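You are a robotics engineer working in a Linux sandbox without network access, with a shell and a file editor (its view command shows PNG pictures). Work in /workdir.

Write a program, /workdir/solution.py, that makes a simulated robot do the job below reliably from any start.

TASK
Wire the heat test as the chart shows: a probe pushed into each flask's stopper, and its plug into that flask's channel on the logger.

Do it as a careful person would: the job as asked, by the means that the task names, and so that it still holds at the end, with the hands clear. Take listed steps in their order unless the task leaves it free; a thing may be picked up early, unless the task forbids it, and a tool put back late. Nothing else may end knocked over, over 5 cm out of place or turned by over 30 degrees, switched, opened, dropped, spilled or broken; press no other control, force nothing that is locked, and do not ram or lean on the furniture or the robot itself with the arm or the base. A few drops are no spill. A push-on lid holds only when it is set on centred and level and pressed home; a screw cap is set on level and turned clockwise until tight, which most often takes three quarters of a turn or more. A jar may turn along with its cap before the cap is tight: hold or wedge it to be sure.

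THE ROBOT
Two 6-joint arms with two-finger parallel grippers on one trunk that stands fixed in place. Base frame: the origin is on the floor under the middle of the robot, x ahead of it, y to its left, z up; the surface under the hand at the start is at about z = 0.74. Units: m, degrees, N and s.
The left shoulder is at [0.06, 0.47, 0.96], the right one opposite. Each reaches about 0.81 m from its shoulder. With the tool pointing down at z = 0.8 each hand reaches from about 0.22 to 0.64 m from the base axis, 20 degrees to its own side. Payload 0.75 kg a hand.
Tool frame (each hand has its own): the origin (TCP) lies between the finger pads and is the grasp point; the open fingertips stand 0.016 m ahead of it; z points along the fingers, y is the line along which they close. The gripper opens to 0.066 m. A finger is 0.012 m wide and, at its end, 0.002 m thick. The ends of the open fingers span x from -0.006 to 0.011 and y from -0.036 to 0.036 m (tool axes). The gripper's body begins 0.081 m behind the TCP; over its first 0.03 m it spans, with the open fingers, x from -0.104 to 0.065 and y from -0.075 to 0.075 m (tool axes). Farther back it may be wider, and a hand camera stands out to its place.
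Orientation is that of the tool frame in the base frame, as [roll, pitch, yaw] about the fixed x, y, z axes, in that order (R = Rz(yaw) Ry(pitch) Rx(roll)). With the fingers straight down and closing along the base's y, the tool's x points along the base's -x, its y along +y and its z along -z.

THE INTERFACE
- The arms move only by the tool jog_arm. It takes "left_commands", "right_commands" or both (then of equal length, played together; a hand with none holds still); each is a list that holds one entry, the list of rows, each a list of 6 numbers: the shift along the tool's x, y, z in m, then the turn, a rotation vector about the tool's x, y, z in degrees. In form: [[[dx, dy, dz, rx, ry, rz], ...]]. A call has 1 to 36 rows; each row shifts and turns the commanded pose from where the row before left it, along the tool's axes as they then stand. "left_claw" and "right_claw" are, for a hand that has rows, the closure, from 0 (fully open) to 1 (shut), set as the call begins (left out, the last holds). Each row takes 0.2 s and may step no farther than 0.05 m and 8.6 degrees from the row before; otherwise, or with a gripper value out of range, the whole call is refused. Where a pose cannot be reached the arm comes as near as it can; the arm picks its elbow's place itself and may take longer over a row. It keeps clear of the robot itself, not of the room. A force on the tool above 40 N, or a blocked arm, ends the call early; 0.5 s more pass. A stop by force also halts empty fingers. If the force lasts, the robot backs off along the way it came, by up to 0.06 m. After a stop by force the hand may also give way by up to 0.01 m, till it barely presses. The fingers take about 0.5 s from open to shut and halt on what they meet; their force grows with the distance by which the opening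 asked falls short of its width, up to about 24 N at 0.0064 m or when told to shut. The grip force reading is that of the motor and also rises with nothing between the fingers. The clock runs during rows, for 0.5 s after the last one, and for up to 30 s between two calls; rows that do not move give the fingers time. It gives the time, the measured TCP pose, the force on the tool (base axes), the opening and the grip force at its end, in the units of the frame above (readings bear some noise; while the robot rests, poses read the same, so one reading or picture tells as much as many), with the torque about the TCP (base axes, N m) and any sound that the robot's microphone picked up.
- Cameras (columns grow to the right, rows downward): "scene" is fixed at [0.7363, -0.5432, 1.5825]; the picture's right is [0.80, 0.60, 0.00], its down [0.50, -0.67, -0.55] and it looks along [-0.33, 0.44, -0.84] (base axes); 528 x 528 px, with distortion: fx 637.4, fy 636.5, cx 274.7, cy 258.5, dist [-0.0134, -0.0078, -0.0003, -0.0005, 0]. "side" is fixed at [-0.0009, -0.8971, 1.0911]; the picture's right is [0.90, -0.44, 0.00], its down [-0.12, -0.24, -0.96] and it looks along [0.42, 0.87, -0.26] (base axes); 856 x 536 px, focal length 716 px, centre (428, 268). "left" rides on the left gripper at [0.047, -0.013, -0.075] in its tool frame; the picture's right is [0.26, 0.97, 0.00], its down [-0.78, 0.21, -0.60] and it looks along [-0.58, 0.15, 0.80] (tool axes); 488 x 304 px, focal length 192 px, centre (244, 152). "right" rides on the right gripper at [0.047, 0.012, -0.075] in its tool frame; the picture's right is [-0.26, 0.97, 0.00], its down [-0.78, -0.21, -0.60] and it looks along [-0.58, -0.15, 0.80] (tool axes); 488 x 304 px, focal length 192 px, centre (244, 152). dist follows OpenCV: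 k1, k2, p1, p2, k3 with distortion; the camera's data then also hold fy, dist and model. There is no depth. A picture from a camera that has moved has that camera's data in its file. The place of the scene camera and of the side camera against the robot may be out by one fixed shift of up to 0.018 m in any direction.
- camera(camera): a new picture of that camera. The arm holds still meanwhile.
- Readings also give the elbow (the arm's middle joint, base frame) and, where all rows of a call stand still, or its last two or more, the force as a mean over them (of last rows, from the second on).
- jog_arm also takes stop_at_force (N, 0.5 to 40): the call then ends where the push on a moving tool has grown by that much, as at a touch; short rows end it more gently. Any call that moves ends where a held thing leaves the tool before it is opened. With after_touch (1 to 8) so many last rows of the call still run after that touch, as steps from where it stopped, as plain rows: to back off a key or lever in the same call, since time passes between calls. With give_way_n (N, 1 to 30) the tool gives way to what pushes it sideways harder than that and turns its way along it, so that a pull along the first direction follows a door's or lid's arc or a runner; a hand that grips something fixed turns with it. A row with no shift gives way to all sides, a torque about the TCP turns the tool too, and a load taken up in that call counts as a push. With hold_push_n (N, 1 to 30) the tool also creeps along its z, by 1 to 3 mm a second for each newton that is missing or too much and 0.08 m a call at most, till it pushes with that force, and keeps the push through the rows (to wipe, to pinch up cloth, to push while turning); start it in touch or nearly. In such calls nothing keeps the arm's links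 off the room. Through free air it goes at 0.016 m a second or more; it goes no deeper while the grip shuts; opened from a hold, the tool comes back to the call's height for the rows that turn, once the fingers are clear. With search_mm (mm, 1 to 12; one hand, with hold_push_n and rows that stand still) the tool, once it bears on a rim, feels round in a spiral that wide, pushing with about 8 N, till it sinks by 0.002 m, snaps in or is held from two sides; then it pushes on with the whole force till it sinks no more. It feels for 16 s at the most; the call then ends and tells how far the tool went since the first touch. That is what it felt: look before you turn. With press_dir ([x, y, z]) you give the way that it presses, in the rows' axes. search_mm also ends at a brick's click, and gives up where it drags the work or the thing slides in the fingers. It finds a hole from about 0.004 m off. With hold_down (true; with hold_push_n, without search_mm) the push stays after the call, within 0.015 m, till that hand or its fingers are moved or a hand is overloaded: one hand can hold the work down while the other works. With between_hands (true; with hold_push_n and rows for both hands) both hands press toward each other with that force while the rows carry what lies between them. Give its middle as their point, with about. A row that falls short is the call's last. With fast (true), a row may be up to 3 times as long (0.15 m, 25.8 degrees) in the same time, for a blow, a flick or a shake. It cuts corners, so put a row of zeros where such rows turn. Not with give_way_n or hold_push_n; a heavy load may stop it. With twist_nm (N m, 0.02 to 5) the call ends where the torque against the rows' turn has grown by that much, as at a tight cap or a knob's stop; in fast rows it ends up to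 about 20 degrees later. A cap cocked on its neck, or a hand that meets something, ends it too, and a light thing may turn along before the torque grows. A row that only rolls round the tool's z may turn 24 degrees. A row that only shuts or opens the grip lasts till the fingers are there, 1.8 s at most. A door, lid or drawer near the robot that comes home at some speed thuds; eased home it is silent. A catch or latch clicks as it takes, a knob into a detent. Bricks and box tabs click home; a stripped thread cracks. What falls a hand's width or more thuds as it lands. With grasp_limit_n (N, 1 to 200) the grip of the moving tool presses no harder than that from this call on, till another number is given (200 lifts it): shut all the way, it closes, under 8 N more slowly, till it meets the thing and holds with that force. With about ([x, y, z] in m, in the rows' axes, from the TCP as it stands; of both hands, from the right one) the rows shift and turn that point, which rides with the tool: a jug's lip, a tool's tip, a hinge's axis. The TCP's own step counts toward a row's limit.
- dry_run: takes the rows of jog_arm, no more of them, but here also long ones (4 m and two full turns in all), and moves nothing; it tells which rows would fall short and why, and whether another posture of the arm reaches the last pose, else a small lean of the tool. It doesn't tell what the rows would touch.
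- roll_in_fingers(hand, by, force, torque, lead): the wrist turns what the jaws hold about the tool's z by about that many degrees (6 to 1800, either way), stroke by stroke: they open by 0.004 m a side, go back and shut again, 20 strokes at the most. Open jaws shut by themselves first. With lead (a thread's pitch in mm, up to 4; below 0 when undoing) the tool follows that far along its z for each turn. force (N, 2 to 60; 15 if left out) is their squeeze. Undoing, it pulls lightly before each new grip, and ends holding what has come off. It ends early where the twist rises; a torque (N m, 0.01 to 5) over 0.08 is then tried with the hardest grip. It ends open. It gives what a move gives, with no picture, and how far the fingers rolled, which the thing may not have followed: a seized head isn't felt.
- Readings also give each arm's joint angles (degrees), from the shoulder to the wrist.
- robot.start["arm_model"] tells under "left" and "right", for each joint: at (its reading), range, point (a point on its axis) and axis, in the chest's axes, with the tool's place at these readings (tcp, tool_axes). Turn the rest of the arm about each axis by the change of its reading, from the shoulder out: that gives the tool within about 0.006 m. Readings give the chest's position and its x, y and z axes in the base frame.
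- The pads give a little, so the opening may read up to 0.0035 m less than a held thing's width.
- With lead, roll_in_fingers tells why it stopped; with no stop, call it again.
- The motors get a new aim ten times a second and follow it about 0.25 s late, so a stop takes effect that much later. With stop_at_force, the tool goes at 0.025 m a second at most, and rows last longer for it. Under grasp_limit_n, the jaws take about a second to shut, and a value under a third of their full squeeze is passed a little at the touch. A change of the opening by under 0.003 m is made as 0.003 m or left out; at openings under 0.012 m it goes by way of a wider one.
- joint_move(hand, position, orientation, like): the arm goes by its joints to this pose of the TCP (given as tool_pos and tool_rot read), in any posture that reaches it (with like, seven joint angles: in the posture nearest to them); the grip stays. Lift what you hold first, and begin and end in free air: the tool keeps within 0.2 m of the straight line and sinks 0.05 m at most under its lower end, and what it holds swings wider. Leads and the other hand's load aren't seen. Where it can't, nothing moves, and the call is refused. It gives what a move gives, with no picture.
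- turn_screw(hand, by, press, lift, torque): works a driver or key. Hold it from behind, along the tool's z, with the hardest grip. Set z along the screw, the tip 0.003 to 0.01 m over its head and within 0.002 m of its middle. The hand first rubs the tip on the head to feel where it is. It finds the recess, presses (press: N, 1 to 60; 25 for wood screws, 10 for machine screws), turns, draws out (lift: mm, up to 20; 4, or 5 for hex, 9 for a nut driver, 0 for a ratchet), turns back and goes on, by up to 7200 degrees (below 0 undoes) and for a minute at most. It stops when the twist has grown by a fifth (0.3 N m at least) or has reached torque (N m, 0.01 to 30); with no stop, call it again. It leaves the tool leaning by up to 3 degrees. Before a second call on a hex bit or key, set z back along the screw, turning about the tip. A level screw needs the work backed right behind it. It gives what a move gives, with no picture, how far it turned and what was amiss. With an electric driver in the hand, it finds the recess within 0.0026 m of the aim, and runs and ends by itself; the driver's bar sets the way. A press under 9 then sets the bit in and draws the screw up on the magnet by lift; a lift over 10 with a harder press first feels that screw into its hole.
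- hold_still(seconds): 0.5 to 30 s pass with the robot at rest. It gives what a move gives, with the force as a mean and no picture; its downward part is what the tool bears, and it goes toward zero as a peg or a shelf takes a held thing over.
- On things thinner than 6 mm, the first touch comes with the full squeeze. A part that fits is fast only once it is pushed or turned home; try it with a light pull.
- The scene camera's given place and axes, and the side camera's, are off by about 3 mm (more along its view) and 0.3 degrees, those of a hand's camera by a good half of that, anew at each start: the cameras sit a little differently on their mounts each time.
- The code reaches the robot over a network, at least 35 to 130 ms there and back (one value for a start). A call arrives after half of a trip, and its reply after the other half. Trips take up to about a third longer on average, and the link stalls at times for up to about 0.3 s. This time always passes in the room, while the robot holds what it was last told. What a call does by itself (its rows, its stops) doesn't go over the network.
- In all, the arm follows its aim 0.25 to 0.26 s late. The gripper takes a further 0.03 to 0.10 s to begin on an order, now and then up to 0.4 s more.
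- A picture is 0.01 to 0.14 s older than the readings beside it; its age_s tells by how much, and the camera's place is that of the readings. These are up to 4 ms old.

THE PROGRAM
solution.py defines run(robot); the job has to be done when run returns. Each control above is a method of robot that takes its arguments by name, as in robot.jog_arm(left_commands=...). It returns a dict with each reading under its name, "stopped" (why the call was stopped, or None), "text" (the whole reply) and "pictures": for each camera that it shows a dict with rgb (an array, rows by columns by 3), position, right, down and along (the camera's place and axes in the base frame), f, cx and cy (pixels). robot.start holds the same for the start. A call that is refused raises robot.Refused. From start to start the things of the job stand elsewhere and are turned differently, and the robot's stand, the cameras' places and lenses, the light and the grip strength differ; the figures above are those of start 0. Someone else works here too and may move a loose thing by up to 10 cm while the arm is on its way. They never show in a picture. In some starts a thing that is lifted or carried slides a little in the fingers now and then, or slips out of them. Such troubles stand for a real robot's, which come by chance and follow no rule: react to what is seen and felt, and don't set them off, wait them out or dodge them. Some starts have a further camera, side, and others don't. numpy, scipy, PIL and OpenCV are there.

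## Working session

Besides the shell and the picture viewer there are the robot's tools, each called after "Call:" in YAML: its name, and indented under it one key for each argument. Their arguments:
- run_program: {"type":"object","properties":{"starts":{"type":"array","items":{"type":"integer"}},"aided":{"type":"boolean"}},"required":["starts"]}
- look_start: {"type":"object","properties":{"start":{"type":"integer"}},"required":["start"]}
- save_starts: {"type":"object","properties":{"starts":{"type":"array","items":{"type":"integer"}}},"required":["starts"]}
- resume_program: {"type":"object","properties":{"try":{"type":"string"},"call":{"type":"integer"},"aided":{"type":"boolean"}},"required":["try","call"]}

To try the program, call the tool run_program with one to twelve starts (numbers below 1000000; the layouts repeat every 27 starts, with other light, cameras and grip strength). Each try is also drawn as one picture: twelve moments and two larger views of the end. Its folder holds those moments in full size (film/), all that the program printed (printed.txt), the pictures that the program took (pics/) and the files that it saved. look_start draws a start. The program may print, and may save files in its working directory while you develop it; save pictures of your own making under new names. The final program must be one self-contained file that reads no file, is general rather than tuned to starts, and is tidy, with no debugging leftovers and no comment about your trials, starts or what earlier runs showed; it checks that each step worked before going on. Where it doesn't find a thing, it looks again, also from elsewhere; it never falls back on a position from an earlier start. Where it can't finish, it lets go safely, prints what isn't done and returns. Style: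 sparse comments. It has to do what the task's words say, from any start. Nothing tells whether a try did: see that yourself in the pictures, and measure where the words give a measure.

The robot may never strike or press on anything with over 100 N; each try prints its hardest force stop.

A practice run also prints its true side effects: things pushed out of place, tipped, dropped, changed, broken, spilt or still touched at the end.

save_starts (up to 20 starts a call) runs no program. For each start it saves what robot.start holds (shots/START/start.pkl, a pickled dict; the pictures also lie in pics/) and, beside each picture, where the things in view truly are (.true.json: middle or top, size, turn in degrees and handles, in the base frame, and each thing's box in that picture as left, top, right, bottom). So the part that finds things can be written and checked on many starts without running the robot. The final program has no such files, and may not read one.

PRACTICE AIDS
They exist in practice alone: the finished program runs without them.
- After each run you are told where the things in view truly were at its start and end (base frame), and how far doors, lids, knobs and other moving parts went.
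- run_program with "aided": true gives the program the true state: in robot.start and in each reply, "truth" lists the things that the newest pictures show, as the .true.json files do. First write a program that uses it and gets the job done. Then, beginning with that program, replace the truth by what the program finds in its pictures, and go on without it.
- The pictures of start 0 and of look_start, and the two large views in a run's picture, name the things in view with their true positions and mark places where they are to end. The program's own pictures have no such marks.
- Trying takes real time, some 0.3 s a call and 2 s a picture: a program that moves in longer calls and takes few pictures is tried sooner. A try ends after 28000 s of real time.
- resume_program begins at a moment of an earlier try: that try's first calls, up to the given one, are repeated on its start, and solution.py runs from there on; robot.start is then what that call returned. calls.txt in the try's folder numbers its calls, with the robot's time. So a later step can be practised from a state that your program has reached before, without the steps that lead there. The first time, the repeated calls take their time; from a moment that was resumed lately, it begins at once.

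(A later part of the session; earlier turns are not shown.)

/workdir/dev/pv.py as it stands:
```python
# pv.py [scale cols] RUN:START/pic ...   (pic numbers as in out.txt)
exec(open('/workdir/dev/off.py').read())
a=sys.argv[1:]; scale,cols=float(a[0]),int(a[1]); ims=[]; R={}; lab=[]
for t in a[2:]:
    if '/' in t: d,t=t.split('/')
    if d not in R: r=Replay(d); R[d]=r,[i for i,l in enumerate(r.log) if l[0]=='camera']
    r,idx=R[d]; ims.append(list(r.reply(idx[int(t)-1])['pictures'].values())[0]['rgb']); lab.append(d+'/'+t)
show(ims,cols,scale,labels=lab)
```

View /workdir/runs/055_start259/film.png

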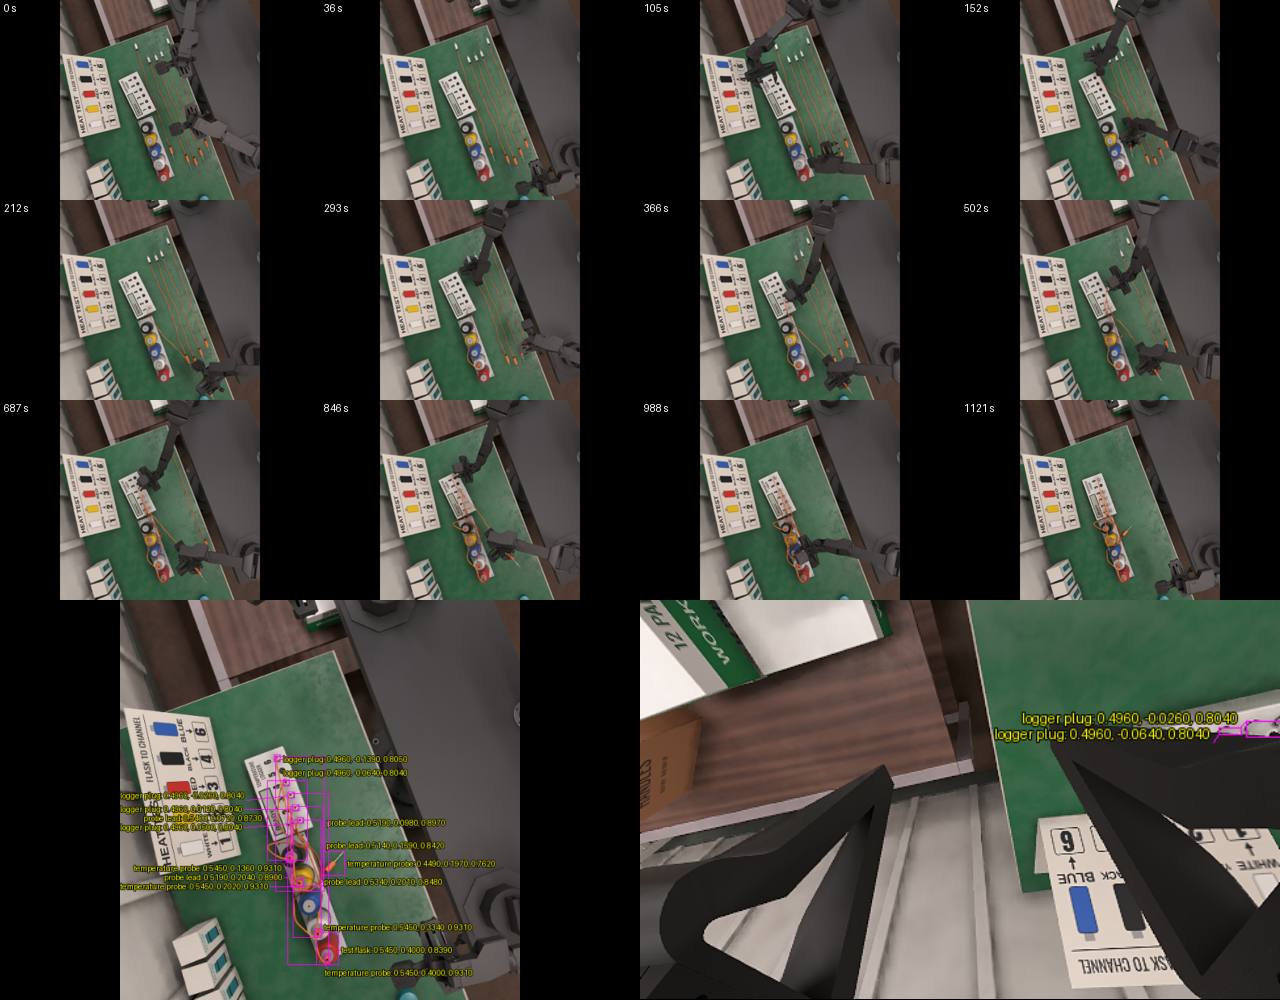

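```bash
cd /workdir && cat dev/lg.sh; sed -n 384,478p runs/055_start259/out.txt | cut -c1-170
```

```text
#!/bin/bash
# lg.sh RUN:START from to [grep -v pattern]
d=$(printf "runs/%03d_start%s" ${1%%:*} ${1##*:})
grep -v -E "${4:-push|marks|refind| down \[|width|hold |yaw|spots|tap }" /workdir/$d/out.txt | sed 's/  */ /g; s/\.0\b//g; s/-0\b\([],]\)/0\1/g' | awk -F'[c ]' -v a=$2 -v b=$3 '$2>=a&&$2<=b' | cut -c1-${W:-150}
[c659 p124] == grasp probe 0 [0.2579 0.3321] [0.02 1.  ] [43.  0.  6.]
[c662 p125] refind (array([ 0.4, -1.6,  0. ]), np.float64(0.1), np.float64(2.5))
[c664 p126] refind (array([ 0.1, -0.3,  0. ]), np.float64(-0.2), np.float64(3.0))
[c668 p126] down [-0.1  0.3 -0.2] [ 2.7 -3.2 -4.7]
[c669 p126] width 0.0133
[c670 p126] hold out [0.38 0.33 1.  ] 0.03
[c671 p126]   carry plug [ 0.3  -0.28  0.81] 0.61 [-0.2  1.4 -3.5]
[c672 p126]   carry plug [ 0.35 -0.25  0.83] 0.59 [ 0.8  0.6 -3.2]
[c673 p126]   carry probe [0.29 0.32 0.81] 0.57 [-0.3  0.5 -3.9]
[c674 p126]   carry plug [ 0.4  -0.22  0.86] 0.55 [ 0.5  0.5 -3.8]
[c675 p126]   carry probe [0.32 0.31 0.85] 0.54 [ 0.1  0.3 -2.9]
[c676 p126]   carry probe [0.35 0.31 0.89] 0.53 [-0.4  0.1 -3.9]
[c677 p126]   carry probe [0.37 0.32 0.94] 0.55 [-0.4  0.4 -2.1]
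[c678 p126]   carry plug [ 0.44 -0.19  0.9 ] 0.51 [ 0.9  1.3 -3.5]
[c679 p126]   carry probe [0.38 0.33 1.  ] 0.53 [-0.8  0.6 -3.9]
[c680 p126]   carry plug [ 0.47 -0.15  0.95] 0.49 [ 0.4  1.1 -3.4]
[c687 p129] pin 0.0 -0.6 2.86
[c687 p129] marks [[-30.0, 0.0], [1.75, 0.0], [14.0, 0.0]] 18.6
[c687 p129] hold [-0.   0.2 -0.3] [ 1.8 -0.2] 0.7 0.2 True
[c687 p129] tip moved 0.6 True True
[c687 p129] logger 0.48 [-4.  0.] 0
[c687 p129] logger 0.52 [2. 0.] 0
[c687 p129] logger 0.31 [-12.  34.] 2
[c687 p129] spots [[3.3, -0.3], [3.6, -1.1], [3.7, -0.0]]
[c697 p129] tap [ 1.  -1.  -0.8] [-0.3  0.4  9.2]
[c700 p130] mouth [ 1.4  1.4 -0.8] shift 0.0
[c709 p130] tap [-0.4 -1.  -2.7] [-1.2 -1.1  4.3]
[c709 p130]   aim [-1.   0.1  0. ] at [-1.4 -0.9 -2.7]
[c710 p130]   push [-0.7 -0.8 -6.5] [1.1 0.6 4.4] 1 [-0.1  0.1  0.1] False
[c711 p130]   push [-0.4 -0.8 -8.6] [-4.2 -3.3 10.2] 2 [-0.5  0.1  0.3] False
[c712 p130]   push [-0.4 -1.  -9.2] [-6.3 -3.8 11.1] 4 [-0.5 -0.   0.4] False
[c713 p130]   push [ 0.1 -1.2 -9.3] [-3.2 -2.1 12.1] 7 [-0.3 -0.2  0.2] False
[c714 p130]   push [-0.  -1.2 -9.6] [ 0.1 -0.7 11.1] 10 [-0.4  0.2  0.3] False
[c715 p130]   push [ -0.5  -1.  -14. ] [1.7 0.4 9.8] 7 [-0.2  0.3 -0.1] True
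[c716 p130]   push [  0.3  -1.3 -14.4] [-8.6 -5.6 20. ] 10 [-0.3 -0.2  0.1] False
[c722 p131] seat True 1.0
[c725 p132] pin 0.0 0.0 3.0
[c725 p132] marks [[-35.75, 0.25], [1.75, 0.25], [50.0, -0.25]] 8.2
[c725 p132] hold [ 0.3 -0.2 -1. ] [ 0.8 -0. ] 1.3 0.7 True
[c725 p132] yaw 5 slack [26.] gap [0.0131]
[c733 p135] pin 0.2 0.0 2.56
[c733 p135] marks [[-36.25, -0.25], [1.5, -0.25], [49.75, 0.25]] 7.6
[c733 p135] hold [-0.1 -0.3 -0.8] [0.8 0.4] 1.0 0.6 True
[c733 p135] tip moved 0.5 True True
[c733 p135] spots [[0.5, 0.1], [0.1, 0.0], [0.1, 0.2]]
[c742 p135] tap [0.7 1.  0.2] [-0.6  1.5  6.8]
[c745 p136] mouth [-0.2 -0.4  0.2] shift 0.0
[c753 p136] tap [ 1.1  0.5 -0.2] [-0.3 -0.7  8.4]
[c753 p136]   aim [-1.9  0.7  0. ] at [-0.9  1.1 -0.2]
[c763 p136] tap [ 0.6 -0.5 -0.2] [-1.3  0.5  6.1]
[c763 p136]   aim [-2.7  0.5  0. ] at [-2.1 -0.  -0.2]
[c774 p136] tap [ 1.3 -0.6 -0.2] [-1.8  0.4  5.1]
[c774 p136]   aim [-2.6  1.7  0. ] at [-1.3  1.2 -0.2]
[c785 p136] tap [ 0.1 -0.2 -0. ] [-3.   2.9  5.3]
[c785 p136]   aim [-1.  -0.4  0. ] at [-0.9 -0.6 -0. ]
[c795 p136] tap [ 0.8 -0.  -0.2] [-1.5  0.5  7. ]
[c795 p136]   aim [-3.4  1.3  0. ] at [-2.6  1.3 -0.2]
[c806 p136] tap [ 1.  -0.5 -0.3] [0.1 0.2 6.6]
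[c806 p136]   aim [-0.4  1.5  0. ] at [ 0.6  1.  -0.3]
[c815 p139] pin 0.2 0.0 2.6
[c815 p139] marks [[-36.75, 0.0], [1.75, 0.0], [55.5, -0.25]] 1.7
[c815 p139] hold [ 0.1 -0.4 -0.3] [ 6.1 -0.6] 1.7 0.1 False
[c815 p139] tip moved 0.6 False True
[c815 p139] spots [[0.4, 0.1], [0.3, -0.0], [0.9, -1.9]]
[c823 p139] tap [ 0.7 -0.1 -0.5] [ 3.6 -3.1 10. ]
[c826 p140] mouth [-0.   0.1 -0.5] shift 0.3
[c834 p140] tap [ 0.3 -1.2  0.2] [0.4 0.2 6.6]
[c834 p140]   aim [-1.9  0.7  0. ] at [-1.7 -0.5  0.2]
[c844 p140] tap [ 1.3  0.9 -0.2] [1.2 1.5 6. ]
[c844 p140]   aim [-2.1  1.7  0. ] at [-0.8  2.6 -0.2]
[c857 p140] tap [ 1.2 -0.7 -0.5] [ 2.4 -3.2  7.6]
[c857 p140]   aim [-3.2  1.   0. ] at [-2.   0.3 -0.5]
[c868 p140] tap [ 1.3  0.6 -0.9] [-1.3  1.1  5.2]
[c868 p140]   aim [-0.2  0.5  0. ] at [ 1.1  1.1 -0.9]
[c878 p140] tap [ 1.  -0.  -1.2] [-1.8  1.3  5.7]
[c878 p140]   aim [-3.6  1.8  0. ] at [-2.6  1.8 -1.2]
[c889 p140] tap [ -2.3   0.3 -11.7] [-0.4 -0.3  2.4]
[c889 p140]   aim [-3.1 -1.   0. ] at [ -5.4  -0.6 -11.7]
[c890 p140]   push [ -3.   -0.6 -20.3] [ 0.2 -1.1  3.5] 0 [-0.   0.6  0.4] False
[c891 p140]   push [ -1.5  -1.5 -24.8] [ 0.1 -0.6  2.4] 0 [-0.2 -0.1  0.1] False
[c892 p140]   push [ -1.2  -2.2 -29.2] [-1.2 -1.1  4. ] 0 [-0.2 -0.2  0.2] False
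[c893 p140]   push [ -1.4  -3.1 -33. ] [-1.  -0.5  4.1] 0 [-0.3 -0.2  0.2] False
[c894 p140]   push [ -0.4  -4.  -38.5] [-1.  -0.9  3.9] 0 [-0.2 -0.2  0.2] False
[c895 p140]   push [ -1.2  -5.4 -43.6] [-1.6 -0.7  2.5] 0 [-0.1 -0.1 -0.3] False
[c896 p140]   push [ -0.7  -6.2 -46. ] [-1.9 -0.8  6.2] 0 [-0.3 -0.3 -0.2] False
[c897 p140]   push [ -0.3  -6.3 -46.1] [-3.2 -0.6  7.7] 3 [-0.3 -0.4 -0.3] False
[c898 p140]   push [ -1.   -5.3 -46.2] [-3.2  1.8  7.6] 6 [ 0.  -0.1 -0. ] False
[c899 p140]   push [ -2.3  -6.8 -46.3] [ 3.6 -3.7  5.8] 9 [-0.7 -0.1  0.1] False
[c900 p140]   push [ -3.5  -5.9 -46.9] [-4.3  1.9 13.5] 11 [ 0.3 -0.  -0.4] False
[c901 p140]   push [ -3.2  -8.7 -47.3] [-2.6  0.  16.4] 14 [-0.7 -0.3 -0. ] False
[c903 p140] Trying again with the probe for socket 6: a probe went past its opening.
[c903 p140] lay probe 0 [0.32 0.32] [0. 1.] 0.52
[c917 p142] scan probe 2 looks; {0: [151.0, -131.0]} 1
[c917 p142] plans None None
[c917 p142] Trying again with the probe for socket 6: a probe lies where it cannot be gripped.
```

```bash
cd /workdir && python3 dev/pv.py 1.3 2 55:259/137 138 139 140 141 142; ls runs/055_start259/pics | tail -30 | tr '\n' ' '
```

```text
865_left.json 865_left.png 867_left.json 867_left.png 876_left.json 876_left.png 969_left.json 969_left.png 971_left.json 971_left.png 973_left.json 973_left.png 975_left.json 975_left.png 977_left.json 977_left.png 980_left.json 980_left.png 982_left.json 982_left.png 984_left.json 984_left.png 986_left.json 986_left.png 988_left.json 988_left.png 990_left.json 990_left.png 992_left.json 992_left.png 
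```

View /workdir/v/a.png

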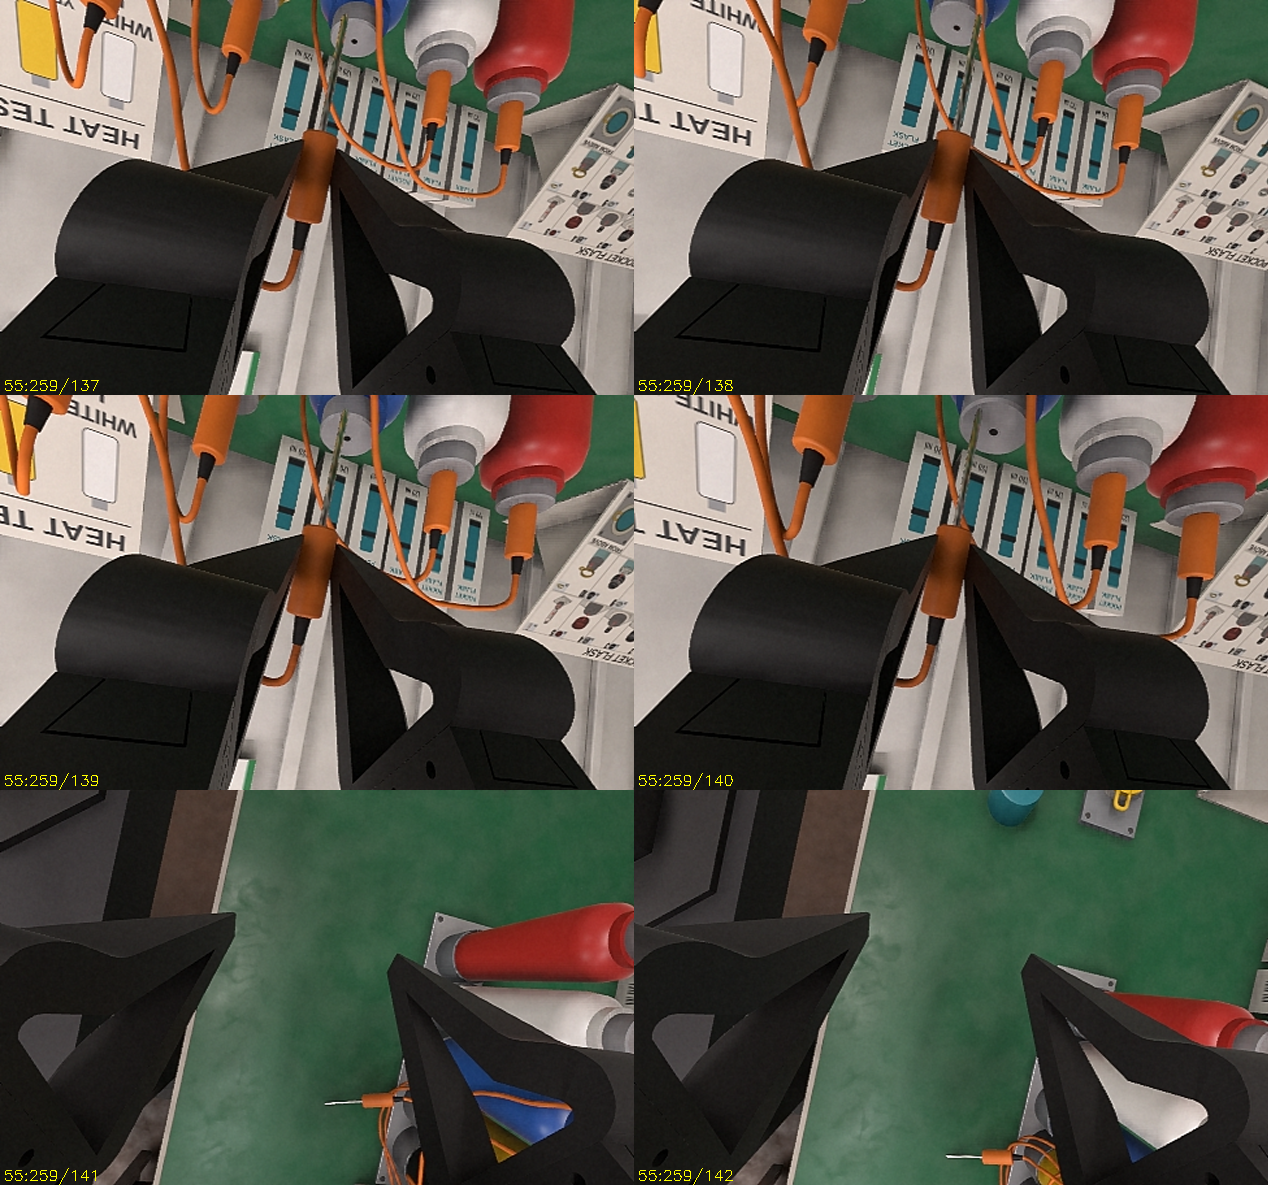

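```bash
cd /workdir && grep -n "Trying\|== grasp\|seat\|partner\|Going\|lay \|over" runs/055_start261/out.txt | cut -c1-150
```

```text
14:[c62 p29] == grasp plug 3 [ 0.4343 -0.3581] [-0.01 -1.  ] [20.  0.  0.]
19:[c74 p31] lay plug 3 [ 0.44 -0.38] [ 0.71 -0.71] True
21:[c84 p32] == grasp plug 3 [ 0.4376 -0.3811] [ 0.42 -0.91] [43.  0.  0.]
27:[c97 p35] partner {3: 4}
36:[c107 p39] == grasp probe 4 [0.4355 0.186 ] [0.3  0.95] [43. 21. -6.]
65:[c142 p44] Trying again with the plug for socket 1: the logger has moved.
66:[c142 p44] lay probe 4 [0.4  0.48] [0.71 0.71] 0.52
67:[c148 p44] lay plug 3 [ 0.36 -0.36] [ 0.26 -0.97] True
72:[c175 p51] == grasp plug 3 [ 0.3485 -0.3627] [ 0.3  -0.95] [43.  0.  0.]
83:[c190 p55] == grasp probe 4 [0.4331 0.3275] [0.42 0.91] [43. 21.  0.]
121:[c264 p62] seat True 1.5
150:[c313 p68] seat True 0.3
153:[c316 p69] over 0 1.0
158:[c326 p74] == grasp plug 0 [ 0.3443 -0.2569] [-0.01 -1.  ] [43.  0.  6.]
164:[c339 p77] partner {3: 4, 0: 3}
171:[c343 p79] == grasp probe 3 [0.3416 0.3345] [0.01 1.  ] [43.  0.  0.]
210:[c424 p86] seat True 1.5
258:[c557 p96] seat True 0.0
265:[c567 p101] == grasp plug 1 [ 0.32   -0.3561] [ 0.05 -1.  ] [43.  0.  0.]
271:[c582 p105] partner {3: 4, 0: 3, 1: 0}
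278:[c586 p107] == grasp probe 0 [0.271 0.24 ] [-0.07  1.  ] [43.  0.  0.]
316:[c655 p114] seat True 1.5
342:[c701 p120] seat True 0.0
345:[c704 p121] over 0 1.0
350:[c714 p126] == grasp plug 4 [ 0.2031 -0.2291] [ 0. -1.] [ 0. 28.  0.]
355:[c727 p128] lay plug 4 [ 0.28 -0.22] [ 0. -1.] True
357:[c739 p130] == grasp plug 4 [ 0.2757 -0.2195] [-0.01 -1.  ] [43.  0.  0.]
363:[c752 p133] partner {3: 4, 0: 3, 1: 0, 4: 1}
370:[c756 p135] == grasp probe 1 [0.2106 0.3947] [-0.06  1.  ] [ 20. -20.   0.]
408:[c821 p142] seat True 1.3
409:[c822 p142] lay probe 1 [0.32 0.36] [0. 1.] 0.52
411:[c832 p143] == grasp probe 1 [0.3138 0.3659] [0.46 0.89] [43.  0.  0.]
446:[c895 p151] seat True 0.0
449:[c898 p152] over 664 1.0
450:[c900 p153] over 241 1.0
451:[c902 p154] over 181 1.0
452:[c902 p154] lead over hole [-7.  4. 21.]
454:[c912 p155] over 106 1.0
455:[c914 p156] over 2 1.0
460:[c920 p159] == grasp plug 2 [ 0.3714 -0.0885] [-0.07 -1.  ] [  0. -10.   0.]
465:[c934 p161] lay plug 2 [ 0.36 -0.12] [ 0.5  -0.87] True
467:[c945 p162] == grasp plug 2 [ 0.3599 -0.1203] [ 0.11 -0.99] [43. -8.  6.]
472:[c957 p164] partner {3: 4, 0: 3, 1: 0, 4: 1, 2: 2}
479:[c964 p167] == grasp probe 2 [0.4052 0.2194] [0.12 0.99] [43.  8. -6.]
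517:[c1035 p174] seat True 2.3
527:[c1057 p175] seat True 1.8
588:[c1235 p185] Trying again with the probe for socket 6: a probe went past its opening.
589:[c1235 p185] lay probe 2 [0.36 0.28] [0.26 0.97] 0.51
592:[c1250 p186] == grasp probe 2 [0.3622 0.2948] [-0.05  1.  ] [43.  0.  0.]
633:[c1319 p194] seat False 3.8
642:[c1340 p195] seat False 4.5
652:[c1361 p196] seat False 4.0
662:[c1383 p197] seat True 4.5
```

View /workdir/runs/055_start261/film.png

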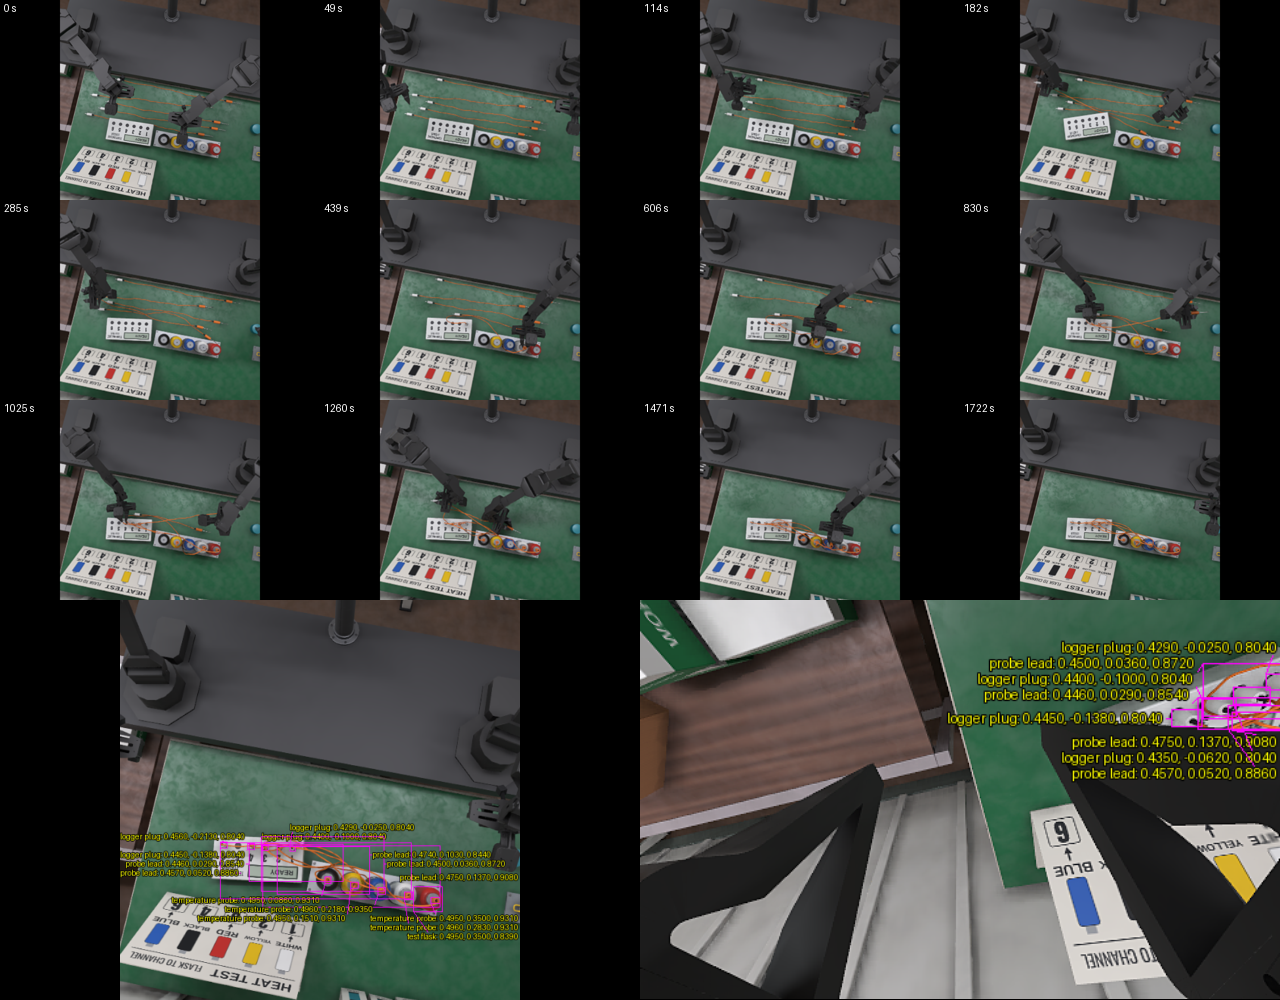

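```bash
cd /workdir && sed -n 1,100p runs/055_start261/out.txt | grep -v "marks\|refind\|pin \|width\| down" | cut -c1-200
```

```text
[c56 p26] calibration 8066 3388 0.16535139600238066 
[c56 p26]  [[ 0.6084 -0.0598  0.2557 -0.8066  0.1899 -0.1734 -0.0089  0.2968  0.1325 -1.1797 -0.9257 -1.2485  0.065  -0.0919 -0.041 ]
 [-0.7991  0.0162 -0.3049  2.984  -0.2685 -1.6101  0.0089 -0.2968 -0.1325  0.7002 -0.0517  2.5986  0.3205  0.0666  0.0237]]
[c56 p26] socket row 0.5087334
[c56 p26] holes [0.176, 0.171, 0.168, 0.164, 0.144, 0.077, 0.071, 0.057]
[c56 p26] chart [0.97 0.96 0.99 0.99 0.97] 0.22 0.38
[c56 p26] table 0.7411763395312243 wiring [[0, 1, 2, 3, 5], [3, 1, 4, 0, 2]] [[[0.267, 0.266], [0.208, 0.416], [0.379, 0.358], [0.341, 0.366], [0.425, 0.289]], [[0.344, -0.256], [0.319, -0.353], [0.38
[c56 p26] tilts plug [43, 46, 40]
[c56 p26] tilts probe [43, 46, 40]
[c58 p27] scan probe 1 looks; {0: [-0.0, 0.0], 1: [1.0, -1.0], 2: [-1.0, -1.0], 3: [-1.0, -1.0], 4: [0.0, -0.0]} 5
[c60 p28] logger 0.87 [0. 0.] 0
[c62 p29] scan plug 1 looks; {0: [-0.0, 0.0], 1: [-0.0, -1.0], 2: [-0.0, -0.0], 3: [0.0, -2.0], 4: [0.0, 0.0]} 5
[c62 p29] plans None 6
[c62 p29] == grasp plug 3 [ 0.4343 -0.3581] [-0.01 -1.  ] [20.  0.  0.]
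[c74 p31] lay plug 3 [ 0.44 -0.38] [ 0.71 -0.71] True
[c84 p32] scan plug 1 looks; {0: [-0.0, -0.0], 1: [-0.0, -0.0], 2: [-0.0, 0.0], 3: [-2.0, -1.0], 4: [-1.0, -0.0]} 5
[c84 p32] == grasp plug 3 [ 0.4376 -0.3811] [ 0.42 -0.91] [43.  0.  0.]
[c97 p35] scan probe 1 looks; {0: [-0.0, 0.0], 1: [0.0, 0.0], 2: [0.0, 0.0], 3: [0.0, 0.0], 4: [17.0, -35.0]} 5
[c97 p35] partner {3: 4}
[c99 p36] hold [1.1 1.  0.3] [0.3 2.5] 2.0 0.2 False
[c99 p36] yaw 10 slack [26.] gap [0.0149]
[c101 p37] scan probe 1 looks; {0: [1.0, -1.0], 1: [-0.0, -0.0], 2: [-0.0, -0.0], 3: [-0.0, -0.0], 4: [-2.0, -2.0]} 5
[c104 p38] scan probe 1 looks; {0: [0.0, -0.0], 1: [0.0, 0.0], 2: [0.0, -0.0], 3: [0.0, -0.0], 4: [-2.0, -34.0]} 5
[c107 p39] scan probe 1 looks; {0: [-0.0, -0.0], 1: [-0.0, -0.0], 2: [-0.0, -16.0], 3: [-0.0, 0.0], 4: [-3.0, -31.0]} 5
[c107 p39] plans 43 48
[c107 p39] == grasp probe 4 [0.4355 0.186 ] [0.3  0.95] [43. 21. -6.]
[c119 p41] hold out [0.32 0.48 1.  ] 0.03
[c120 p41]   carry plug [ 0.32 -0.39  0.83] 0.59 [-1.8 -2.6  1.3]
[c121 p41]   carry plug [ 0.35 -0.34  0.83] 0.54 [-3.7 -2.8  1. ]
[c122 p41]   carry plug [ 0.38 -0.29  0.84] 0.48 [-1.7 -3.3  1. ]
[c123 p41]   carry probe [0.41 0.2  0.78] 0.49 [ 3.2 -8.1 -5.2]
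[c124 p41]   carry probe [0.39 0.23 0.8 ] 0.52 [ 3.8 -9.5 -4.5]
[c125 p41]   carry plug [ 0.4  -0.24  0.86] 0.46 [-3.8 -3.5  1.9]
[c126 p41]   carry probe [0.39 0.27 0.84] 0.5 [ 3.6 -7.8 -5.1]
[c127 p41]   carry plug [ 0.41 -0.18  0.87] 0.45 [-2.5 -3.2  1.6]
[c128 p41]   carry probe [0.4  0.32 0.88] 0.5 [ 3.7 -4.2 -2. ]
[c129 p41]   carry probe [0.39 0.36 0.92] 0.54 [ 3.7 -2.8 -2.5]
[c130 p41]   carry plug [ 0.42 -0.13  0.89] 0.49 [-3.1 -4.4  1.3]
[c131 p41]   carry probe [0.37 0.4  0.95] 0.53 [ 4.8 -3.1 -1.3]
[c132 p41]   carry plug [ 0.42 -0.07  0.92] 0.47 [-3.  -5.6  1.2]
[c133 p41]   carry probe [0.35 0.44 0.98] 0.52 [ 4.1 -3.  -2. ]
[c134 p41]   carry plug [ 0.41 -0.02  0.95] 0.46 [-2.7 -5.4  0.4]
[c135 p41]   carry probe [0.32 0.48 1.  ] 0.51 [ 4.  -2.4 -0.7]
[c142 p44] hold [-0.2  0.3 -0.2] [ 2.2 -0.9] 1.1 0.6 True
[c142 p44] tip moved 0.9 True False
[c142 p44] logger 0.66 [-14.  -4.] 8
[c142 p44] logger 0.56 [-8. -8.] 6
[c142 p44] logger 0.36 [-22.   0.] 6
[c142 p44] Trying again with the plug for socket 1: the logger has moved.
[c142 p44] lay probe 4 [0.4  0.48] [0.71 0.71] 0.52
[c148 p44] lay plug 3 [ 0.36 -0.36] [ 0.26 -0.97] True
[c170 p49] scan probe 5 looks; {0: [0.0, 1.0], 1: [0.0, 1.0], 2: [8.0, -64.0], 3: [0.0, 1.0], 4: [33.0, -153.0]} 5
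[c173 p50] logger 0.86 [-12.  -6.] 6
[c175 p51] scan plug 1 looks; {0: [-0.0, -0.0], 1: [-0.0, -0.0], 2: [5.0, -6.0], 3: [-12.0, -3.0], 4: [0.0, -0.0]} 5
[c175 p51] plans 20 11
[c175 p51] == grasp plug 3 [ 0.3485 -0.3627] [ 0.3  -0.95] [43.  0.  0.]
[c188 p54] hold [ 0.5  0.3 -0.1] [ 1.1 -0.9] 0.8 0.5 True
[c188 p54] yaw 0 slack [25.] gap [0.0141]
[c190 p55] scan probe 1 looks; {0: [-0.0, -1.0], 1: [-1.0, -1.0], 2: [-1.0, -6.0], 3: [-1.0, -2.0], 4: [-0.0, 1.0]} 5
[c190 p55] plans 37 48
[c190 p55] == grasp probe 4 [0.4331 0.3275] [0.42 0.91] [43. 21.  0.]
[c201 p57] hold out [0.3  0.46 1.  ] 0.03
[c202 p57]   carry plug [ 0.37 -0.32  0.81] 0.65 [-3.2 -3.4  2.5]
[c203 p57]   carry plug [ 0.39 -0.26  0.82] 0.6 [-2.3 -4.2  1.7]
[c204 p57]   carry plug [ 0.4  -0.22  0.84] 0.56 [-2.7 -4.   1.5]
[c205 p57]   carry plug [ 0.41 -0.17  0.86] 0.51 [-2.1 -4.4  0. ]
[c206 p57]   carry probe [0.42 0.36 0.83] 0.53 [ 3.5 -4.1 -4.1]
[c207 p57]   carry plug [ 0.41 -0.12  0.89] 0.48 [-2.  -5.8  0.6]
[c208 p57]   carry probe [0.41 0.39 0.88] 0.51 [ 2.3 -1.6 -2.8]
[c209 p57]   carry probe [0.38 0.42 0.93] 0.54 [ 4.7 -3.1 -1.9]
[c210 p57]   carry plug [ 0.4  -0.07  0.92] 0.49 [-1.7 -5.5  0.4]
[c211 p57]   carry probe [0.34 0.44 0.97] 0.51 [ 3.9 -3.3 -1.4]
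[c212 p57]   carry plug [ 0.39 -0.02  0.95] 0.47 [-1.3 -6.4 -0.9]
[c213 p57]   carry probe [0.3  0.47 1.  ] 0.5 [ 4.2 -2.3 -1.6]
```

```bash
cd /workdir && python3 dev/pv.py 1.0 3 55:261/35 36 37 38 39 44 45 46 47 48 49 50 53 54 55
```

```text
(no output)
```

View /workdir/v/a.png

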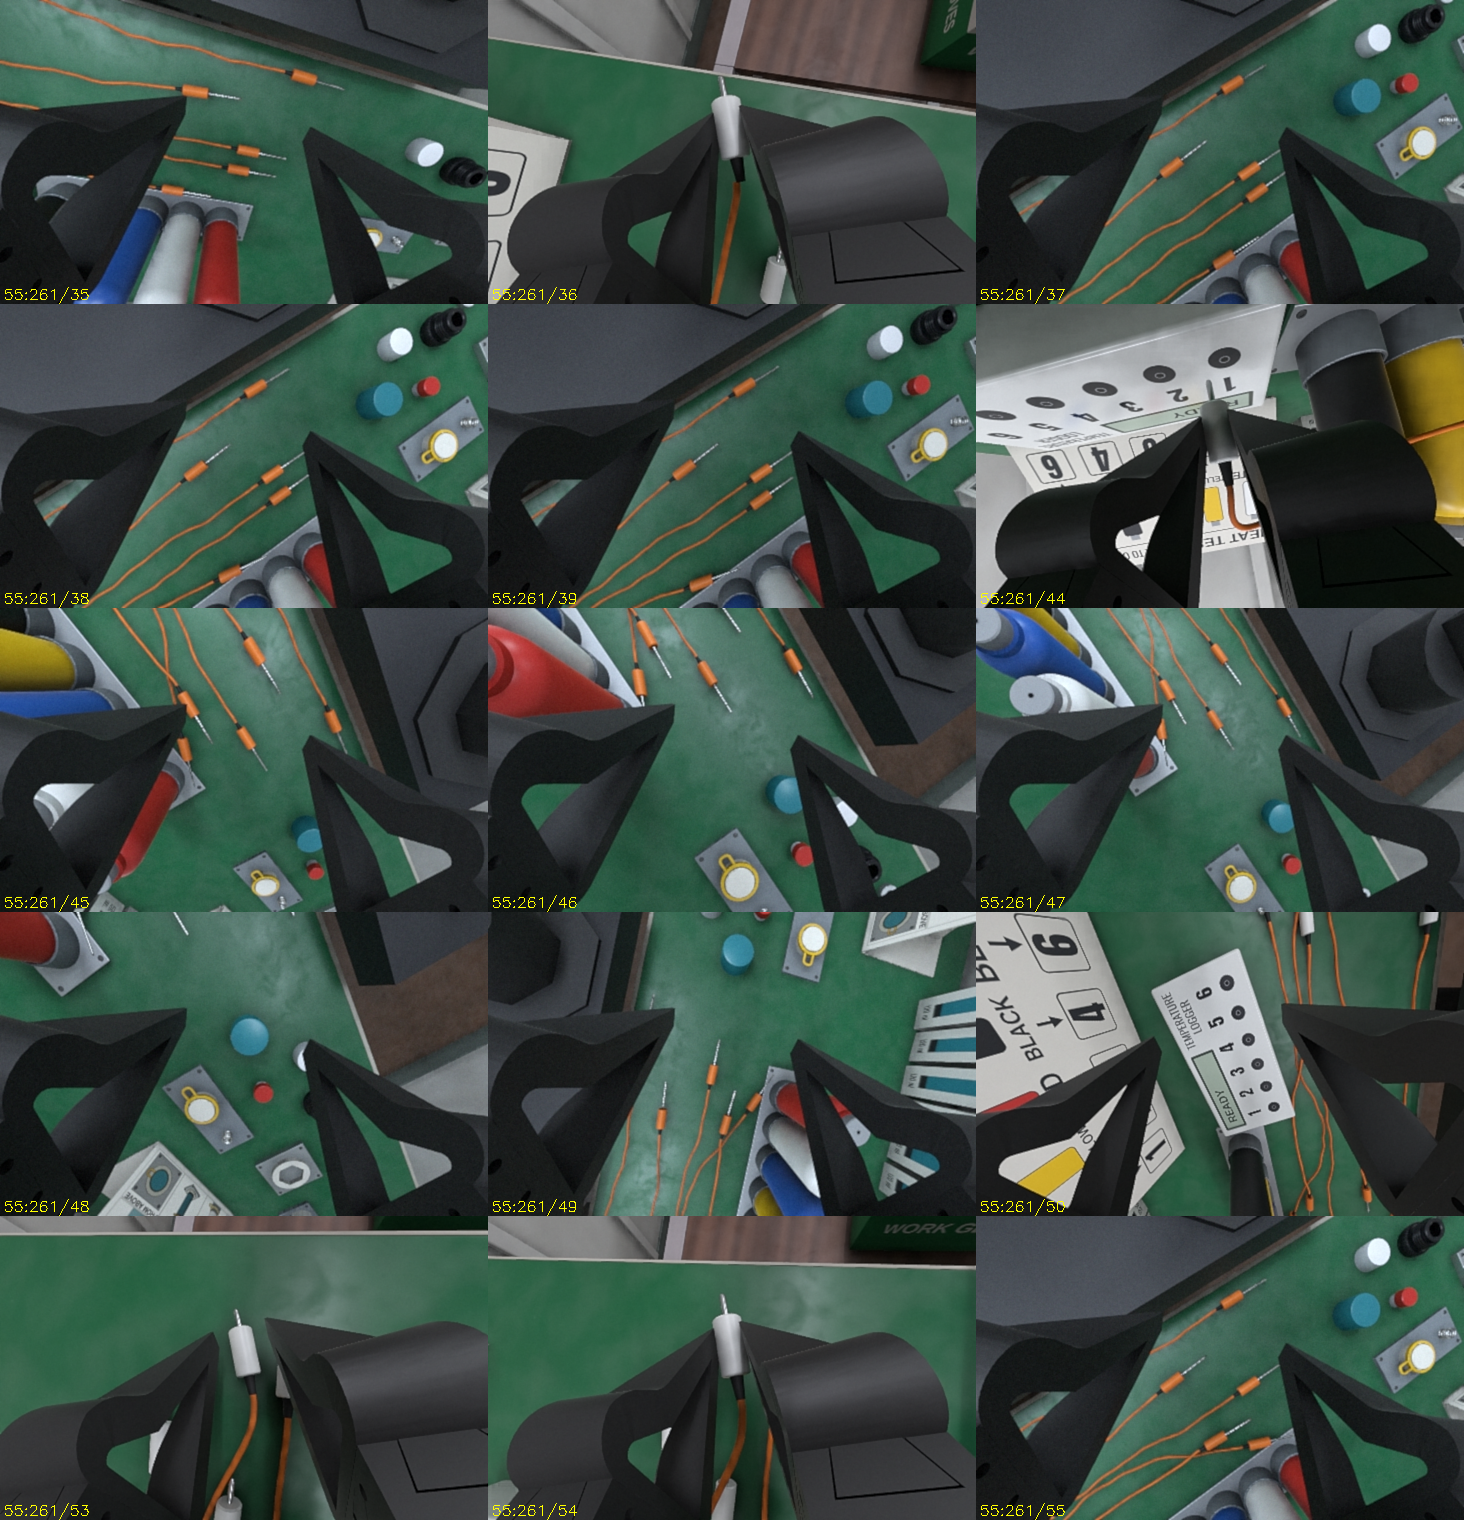

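```bash
cd /workdir && sed -n 517,662p runs/055_start261/out.txt | grep -v "marks\|refind\|width\| down" | sed 's/  */ /g' | cut -c1-130 | awk 'NR<=112'
```

```text
[c1035 p174] seat True 2.3
[c1043 p174] push [ 0.3 -1.1 -10.9] [-5.6 -2.7 8.5] 6 [ 0. -0.3 0.6] False
[c1044 p174] push [ 0.4 -1. -11.1] [-4.4 -3.6 10. ] 9 [-0.2 -0.2 0.4] False
[c1045 p174] push [ 0.4 -1. -11.1] [-4.4 -4.6 12.4] 12 [-0.2 -0.1 0.3] False
[c1046 p174] push [ 0.5 -1. -11.2] [-0.1 0.1 17.2] 15 [-0.1 -0.2 0.4] False
[c1047 p174] push [ 0.7 -1.1 -11.4] [-4.8 -2.2 17.7] 17 [-0.2 -0.2 0.4] False
[c1048 p174] push [ 0.9 -1.1 -11.4] [-3.6 -3.8 24.3] 20 [ 0. -0.3 0.6] False
[c1049 p174] push [ 0.8 -1. -11.3] [-1.8 -0.5 23.9] 23 [-0.1 -0.3 0.4] False
[c1050 p174] push [ 0.9 -1. -11.6] [-5.5 -5.3 26.4] 26 [-0.2 -0.2 0.4] False
[c1051 p174] push [ 1. -0.9 -11.6] [-0.8 -1.8 31.4] 29 [-0.2 -0.2 0.4] False
[c1057 p175] seat True 1.8
[c1060 p176] pin 0.2 0.6 2.99
[c1060 p176] hold [ 2.1 -0.2 -0.6] [ 0. -0.2] 0.8 0.5 False
[c1062 p177] pin 0.2 0.6 2.99
[c1062 p177] hold [ 2.2 -0.2 -0.8] [-0.5 -0.1] 1.1 0.7 True
[c1062 p177] yaw 0 slack [28.] gap [0.0152]
[c1070 p180] pin 0.2 0.6 2.58
[c1070 p180] hold [-2.7 0.1 1.4] [-14.3 3. ] 19.3 0.2 False
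[c1070 p180] tip moved 0.8 False True
[c1070 p180] spots [[-0.3, -0.0], [-0.5, 0.3], [-0.3, -0.0]]
[c1079 p180] tap [1.3 0.4 0.5] [ 2.9 -1.2 8.4]
[c1082 p181] mouth [-0.7 -0.2 0.5] shift 0.0
[c1090 p181] tap [ 1.3 -0.5 0.1] [ 3.4 -2. 9.1]
[c1090 p181] aim [-1.5 0.8 0. ] at [-0.2 0.3 0.1]
[c1099 p181] tap [ 1.6 -0.2 0.1] [ 4.2 -2.6 5.8]
[c1099 p181] aim [-2.3 1. 0. ] at [-0.6 0.8 0.1]
[c1109 p181] tap [ 1.1 -0.8 0.1] [-0.1 -0.9 9.1]
[c1109 p181] aim [-2.5 -0. 0. ] at [-1.4 -0.8 0.1]
[c1119 p181] tap [ 0.4 0.4 -0. ] [-1.1 2.3 6.7]
[c1119 p181] aim [-2.5 1.5 0. ] at [-2.1 1.9 -0. ]
[c1131 p181] tap [ 2.1 0.2 -0.7] [ 4.9 -1.3 9.9]
[c1131 p181] aim [-0.5 2. 0. ] at [ 1.6 2.2 -0.7]
[c1142 p181] tap [ 0.1 -0.9 -0.3] [-2.5 0.9 5.4]
[c1142 p181] aim [-3.3 0.5 0. ] at [-3.1 -0.4 -0.3]
[c1151 p184] pin -0.2 1.7 2.59
[c1151 p184] hold [ 0.7 -0.2 -0.2] [ 9.6 -1.1] 3.9 0.0 False
[c1151 p184] tip moved 1.7 False True
[c1151 p184] spots [[-0.3, 0.0], [-0.2, 0.1], [0.2, -1.5]]
[c1158 p184] tap [ 1.5 -0.5 0.2] [-0.1 0.4 7.6]
[c1161 p185] mouth [ 0.6 -1.6 0.2] shift 0.0
[c1168 p185] tap [ 0.2 -0.5 -0.6] [-3.5 3. 6.1]
[c1168 p185] aim [-1.5 0.8 0. ] at [-1.3 0.3 -0.6]
[c1180 p185] tap [ 1.7 -0.3 -0.8] [ 2.8 -1.8 9.5]
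[c1180 p185] aim [-2. 2. 0.] at [-0.3 1.7 -0.8]
[c1192 p185] tap [ 1.9 0.3 -1.3] [-0.4 1.5 7.3]
[c1192 p185] aim [-3. 0.5 0. ] at [-1.1 0.8 -1.3]
[c1206 p185] tap [ 1.5 0.3 -2. ] [ 4.6 -2.7 8.1]
[c1206 p185] aim [ 0. -0.3 0. ] at [ 1.5 0. -2. ]
[c1216 p185] tap [-1.4 -0.4 -9.1] [ 4.7 -4.6 -0.4]
[c1216 p185] aim [-1.8 -1.3 0. ] at [-3.1 -1.7 -9.1]
[c1217 p185] push [ -3.2 -0.2 -16.9] [-0.7 0.3 0.4] 0 [ 0. 0.5 -0.1] False
[c1218 p185] push [ -2.5 -1.7 -21.2] [ 0. -0.3 3.3] 0 [-0.1 -0. 0.2] False
[c1219 p185] push [ -2.7 -1.7 -25.5] [-0.5 0. 3.5] 0 [-0. -0. 0.] False
[c1220 p185] push [ -1.6 -2.6 -28.4] [-0.9 -1.2 4.2] 0 [-0.2 -0.2 0. ] False
[c1221 p185] push [ -1.5 -2.8 -30.9] [-1. -1.6 3.7] 0 [-0.2 -0.1 0. ] False
[c1222 p185] push [ -1.4 -2.9 -32.1] [-0.2 -1.1 4.1] 1 [-0.2 -0.2 0. ] False
[c1223 p185] push [ -1.8 -4.2 -33.8] [-2.1 -0.3 2.7] 3 [-0.4 -0. -0.2] False
[c1224 p185] push [ -3.4 -2.8 -38.7] [-3.1 1.7 1.5] 0 [0.1 0.7 0.1] False
[c1225 p185] push [ -2.6 -4.3 -42.1] [-1.3 -0.2 2.8] 0 [-0.2 -0. 0.3] False
[c1226 p185] push [ -2.3 -5.4 -45.5] [-2.9 0.7 4. ] 0 [-0.2 0.1 -0. ] False
[c1227 p185] push [ 0. -6.3 -45.5] [-3.4 0.9 7. ] 3 [-0.1 -0.4 -0.4] False
[c1228 p185] push [ -0.6 -6.2 -45.7] [-4. 1.9 6.2] 6 [-0.1 -0.2 -0.4] False
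[c1229 p185] push [ -1.7 -5.2 -45.9] [-1.1 -0.1 7.9] 9 [ 0.1 -0. -0.2] False
[c1230 p185] push [ -3.1 -6.2 -45.9] [ 2. -4. 6.5] 11 [-0.1 0.3 -0.2] False
[c1231 p185] push [ -3. -7.1 -46.1] [-0.6 -0.8 10.5] 14 [-0.6 0.1 -0.1] False
[c1232 p185] push [ -3.5 -5.6 -46.8] [-3.7 -0.1 20.2] 16 [ 0.3 -0. -0.3] False
[c1233 p185] push [ -6. -10.2 -47.4] [-3.2 -0.7 20.8] 19 [-0.6 0.2 -0.2] False
[c1235 p185] Trying again with the probe for socket 6: a probe went past its opening.
[c1235 p185] lay probe 2 [0.36 0.28] [0.26 0.97] 0.51
[c1250 p186] scan probe 1 looks; {2: [2.0, 15.0]} 1
[c1250 p186] plans 4 7
[c1250 p186] == grasp probe 2 [0.3622 0.2948] [-0.05 1. ] [43. 0. 0.]
[c1261 p189] pin 0.2 0.0 2.99
[c1261 p189] hold [-0.3 -0. -0.2] [ 1. -0.5] 0.2 0.0 True
[c1261 p189] yaw 0 slack [28.] gap [0.0126]
[c1269 p192] pin -0.2 0.0 2.54
[c1269 p192] hold [-0.2 -0.1 -0.4] [0.4 0.3] 0.2 0.2 False
[c1269 p192] tip moved 1.4 False True
[c1269 p192] spots [[-0.6, 0.5], [-0.8, 0.3], [-0.8, 0.6]]
[c1278 p192] tap [-0.1 -0.9 0.3] [-4.4 2.1 7.3]
[c1281 p193] mouth [0.5 0.4 0.3] shift -0.3
[c1290 p193] tap [ -1.5 1.1 -10.5] [-1.1 0.9 0.7]
[c1290 p193] aim [-1.8 0.3 0. ] at [ -3.3 1.4 -10.5]
[c1291 p193] push [ -1.1 -0.6 -14.5] [ 0.9 -2.6 2.2] 1 [-0. 0.3 -0.1] False
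[c1292 p193] push [ 0.5 -1.8 -18.7] [ 0.7 -1.1 4.2] 0 [ 0.2 -0.2 -0. ] False
[c1293 p193] push [ 3.3 -3.4 -18.9] [-0.9 -0.2 6.5] 3 [ 0.1 -0.9 -0.7] False
[c1294 p193] push [ 1.3 -1.5 -23.5] [-4.6 3.9 -0.2] 0 [0.1 0.3 0.1] False
[c1295 p193] push [ 3.9 -3.6 -25.1] [ 0.6 -0.1 3.8] 1 [-0. -0.7 -0.3] False
[c1296 p193] push [ 2.1 -2.1 -26.9] [-2.7 3.4 4.8] 2 [ 0.2 -0.1 -0.1] False
[c1297 p193] push [ 2.4 -2.4 -26.8] [ 2.5 -2.1 5.4] 5 [ 0. -0.3 -0.2] False
[c1298 p193] push [ 1.3 -1.8 -27.5] [ 4.4 -4.6 2.1] 7 [-0.1 -0.1 -0.1] False
[c1299 p193] push [ 1.1 -1.8 -27.5] [ 2.3 -2.6 5.8] 10 [-0.2 -0.1 -0. ] False
[c1300 p193] push [ -1. -0.9 -33.9] [ 1.5 -0.4 5.3] 6 [0.3 0.4 0.2] False
[c1301 p193] push [ 0.5 -1.1 -42.2] [ 0. -0.7 6.7] 0 [0.1 0.2 0.3] False
[c1302 p193] push [ 3.9 -2.9 -43.2] [-0.1 -0.3 6.4] 2 [-0.1 -0.6 -0.3] False
[c1303 p193] push [ 2.4 -1.7 -44.4] [-0.5 0.7 3.1] 3 [ 0.2 -0.2 -0.1] False
[c1304 p193] push [ 2.1 -1.7 -44.4] [ 0.9 -1.3 1.1] 6 [ 0.1 -0.1 -0. ] False
[c1305 p193] push [ 1.9 -1.4 -45.3] [ 4. -3.8 3.9] 8 [-0.1 -0.3 0.2] False
[c1306 p193] push [ 1.5 -1.5 -46.2] [ 2.9 -2. 5.6] 10 [-0.3 -0.1 0. ] False
[c1307 p193] push [ 1.3 -1.3 -47.3] [-0.1 1. 13.4] 12 [-0.1 -0.2 0.1] False
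[c1308 p193] push [ 1.4 -1.4 -47.6] [-2.7 1.6 14.9] 15 [-0.1 -0.2 -0.2] False
[c1309 p193] push [ 1. -0.6 -47.7] [ 0.7 0.6 18.4] 17 [ 0.2 -0. -0.2] False
[c1310 p193] push [ 1.7 -2. -47.7] [-1.3 1.4 18.2] 20 [-0.5 -0.2 0.2] False
[c1311 p193] push [ 1.2 -0.4 -48.3] [-1.7 0.9 19.7] 23 [ 0.3 -0.1 0.1] False
[c1312 p193] push [ 0.7 -1.5 -48.3] [ 5.1 -2.7 17.8] 26 [-0.7 0.1 0.5] False
[c1313 p193] push [ 1.4 -2.2 -48.8] [-1.7 1.4 22.6] 28 [-0.7 -0.1 0.3] False
[c1319 p194] seat False 3.8
[c1327 p194] push [ 2. -0.5 -45.9] [-1.1 -0.1 9.2] 6 [ 0.2 -0.7 -0.3] False
[c1328 p194] push [ 1.7 -0.6 -46.4] [-5.9 3.2 8.5] 8 [ 0.3 -0.1 -0.2] False
[c1329 p194] push [ 1. -0.8 -46.6] [ 1. -2. 5.3] 11 [ 0.2 0.1 -0.2] False
[c1330 p194] push [ 0.6 -1.4 -46.6] [ 0.3 -2. 9.8] 14 [ 0. -0.1 -0.1] False
[c1331 p194] push [ 0.4 -0.9 -47.5] [-2.5 0.7 16. ] 16 [-0.1 0. -0.2] False
```

```bash
cd /workdir && python3 dev/pv.py 1.0 3 55:261/177 179 180 183 184 185 192 193 194
```

```text
(no output)
```

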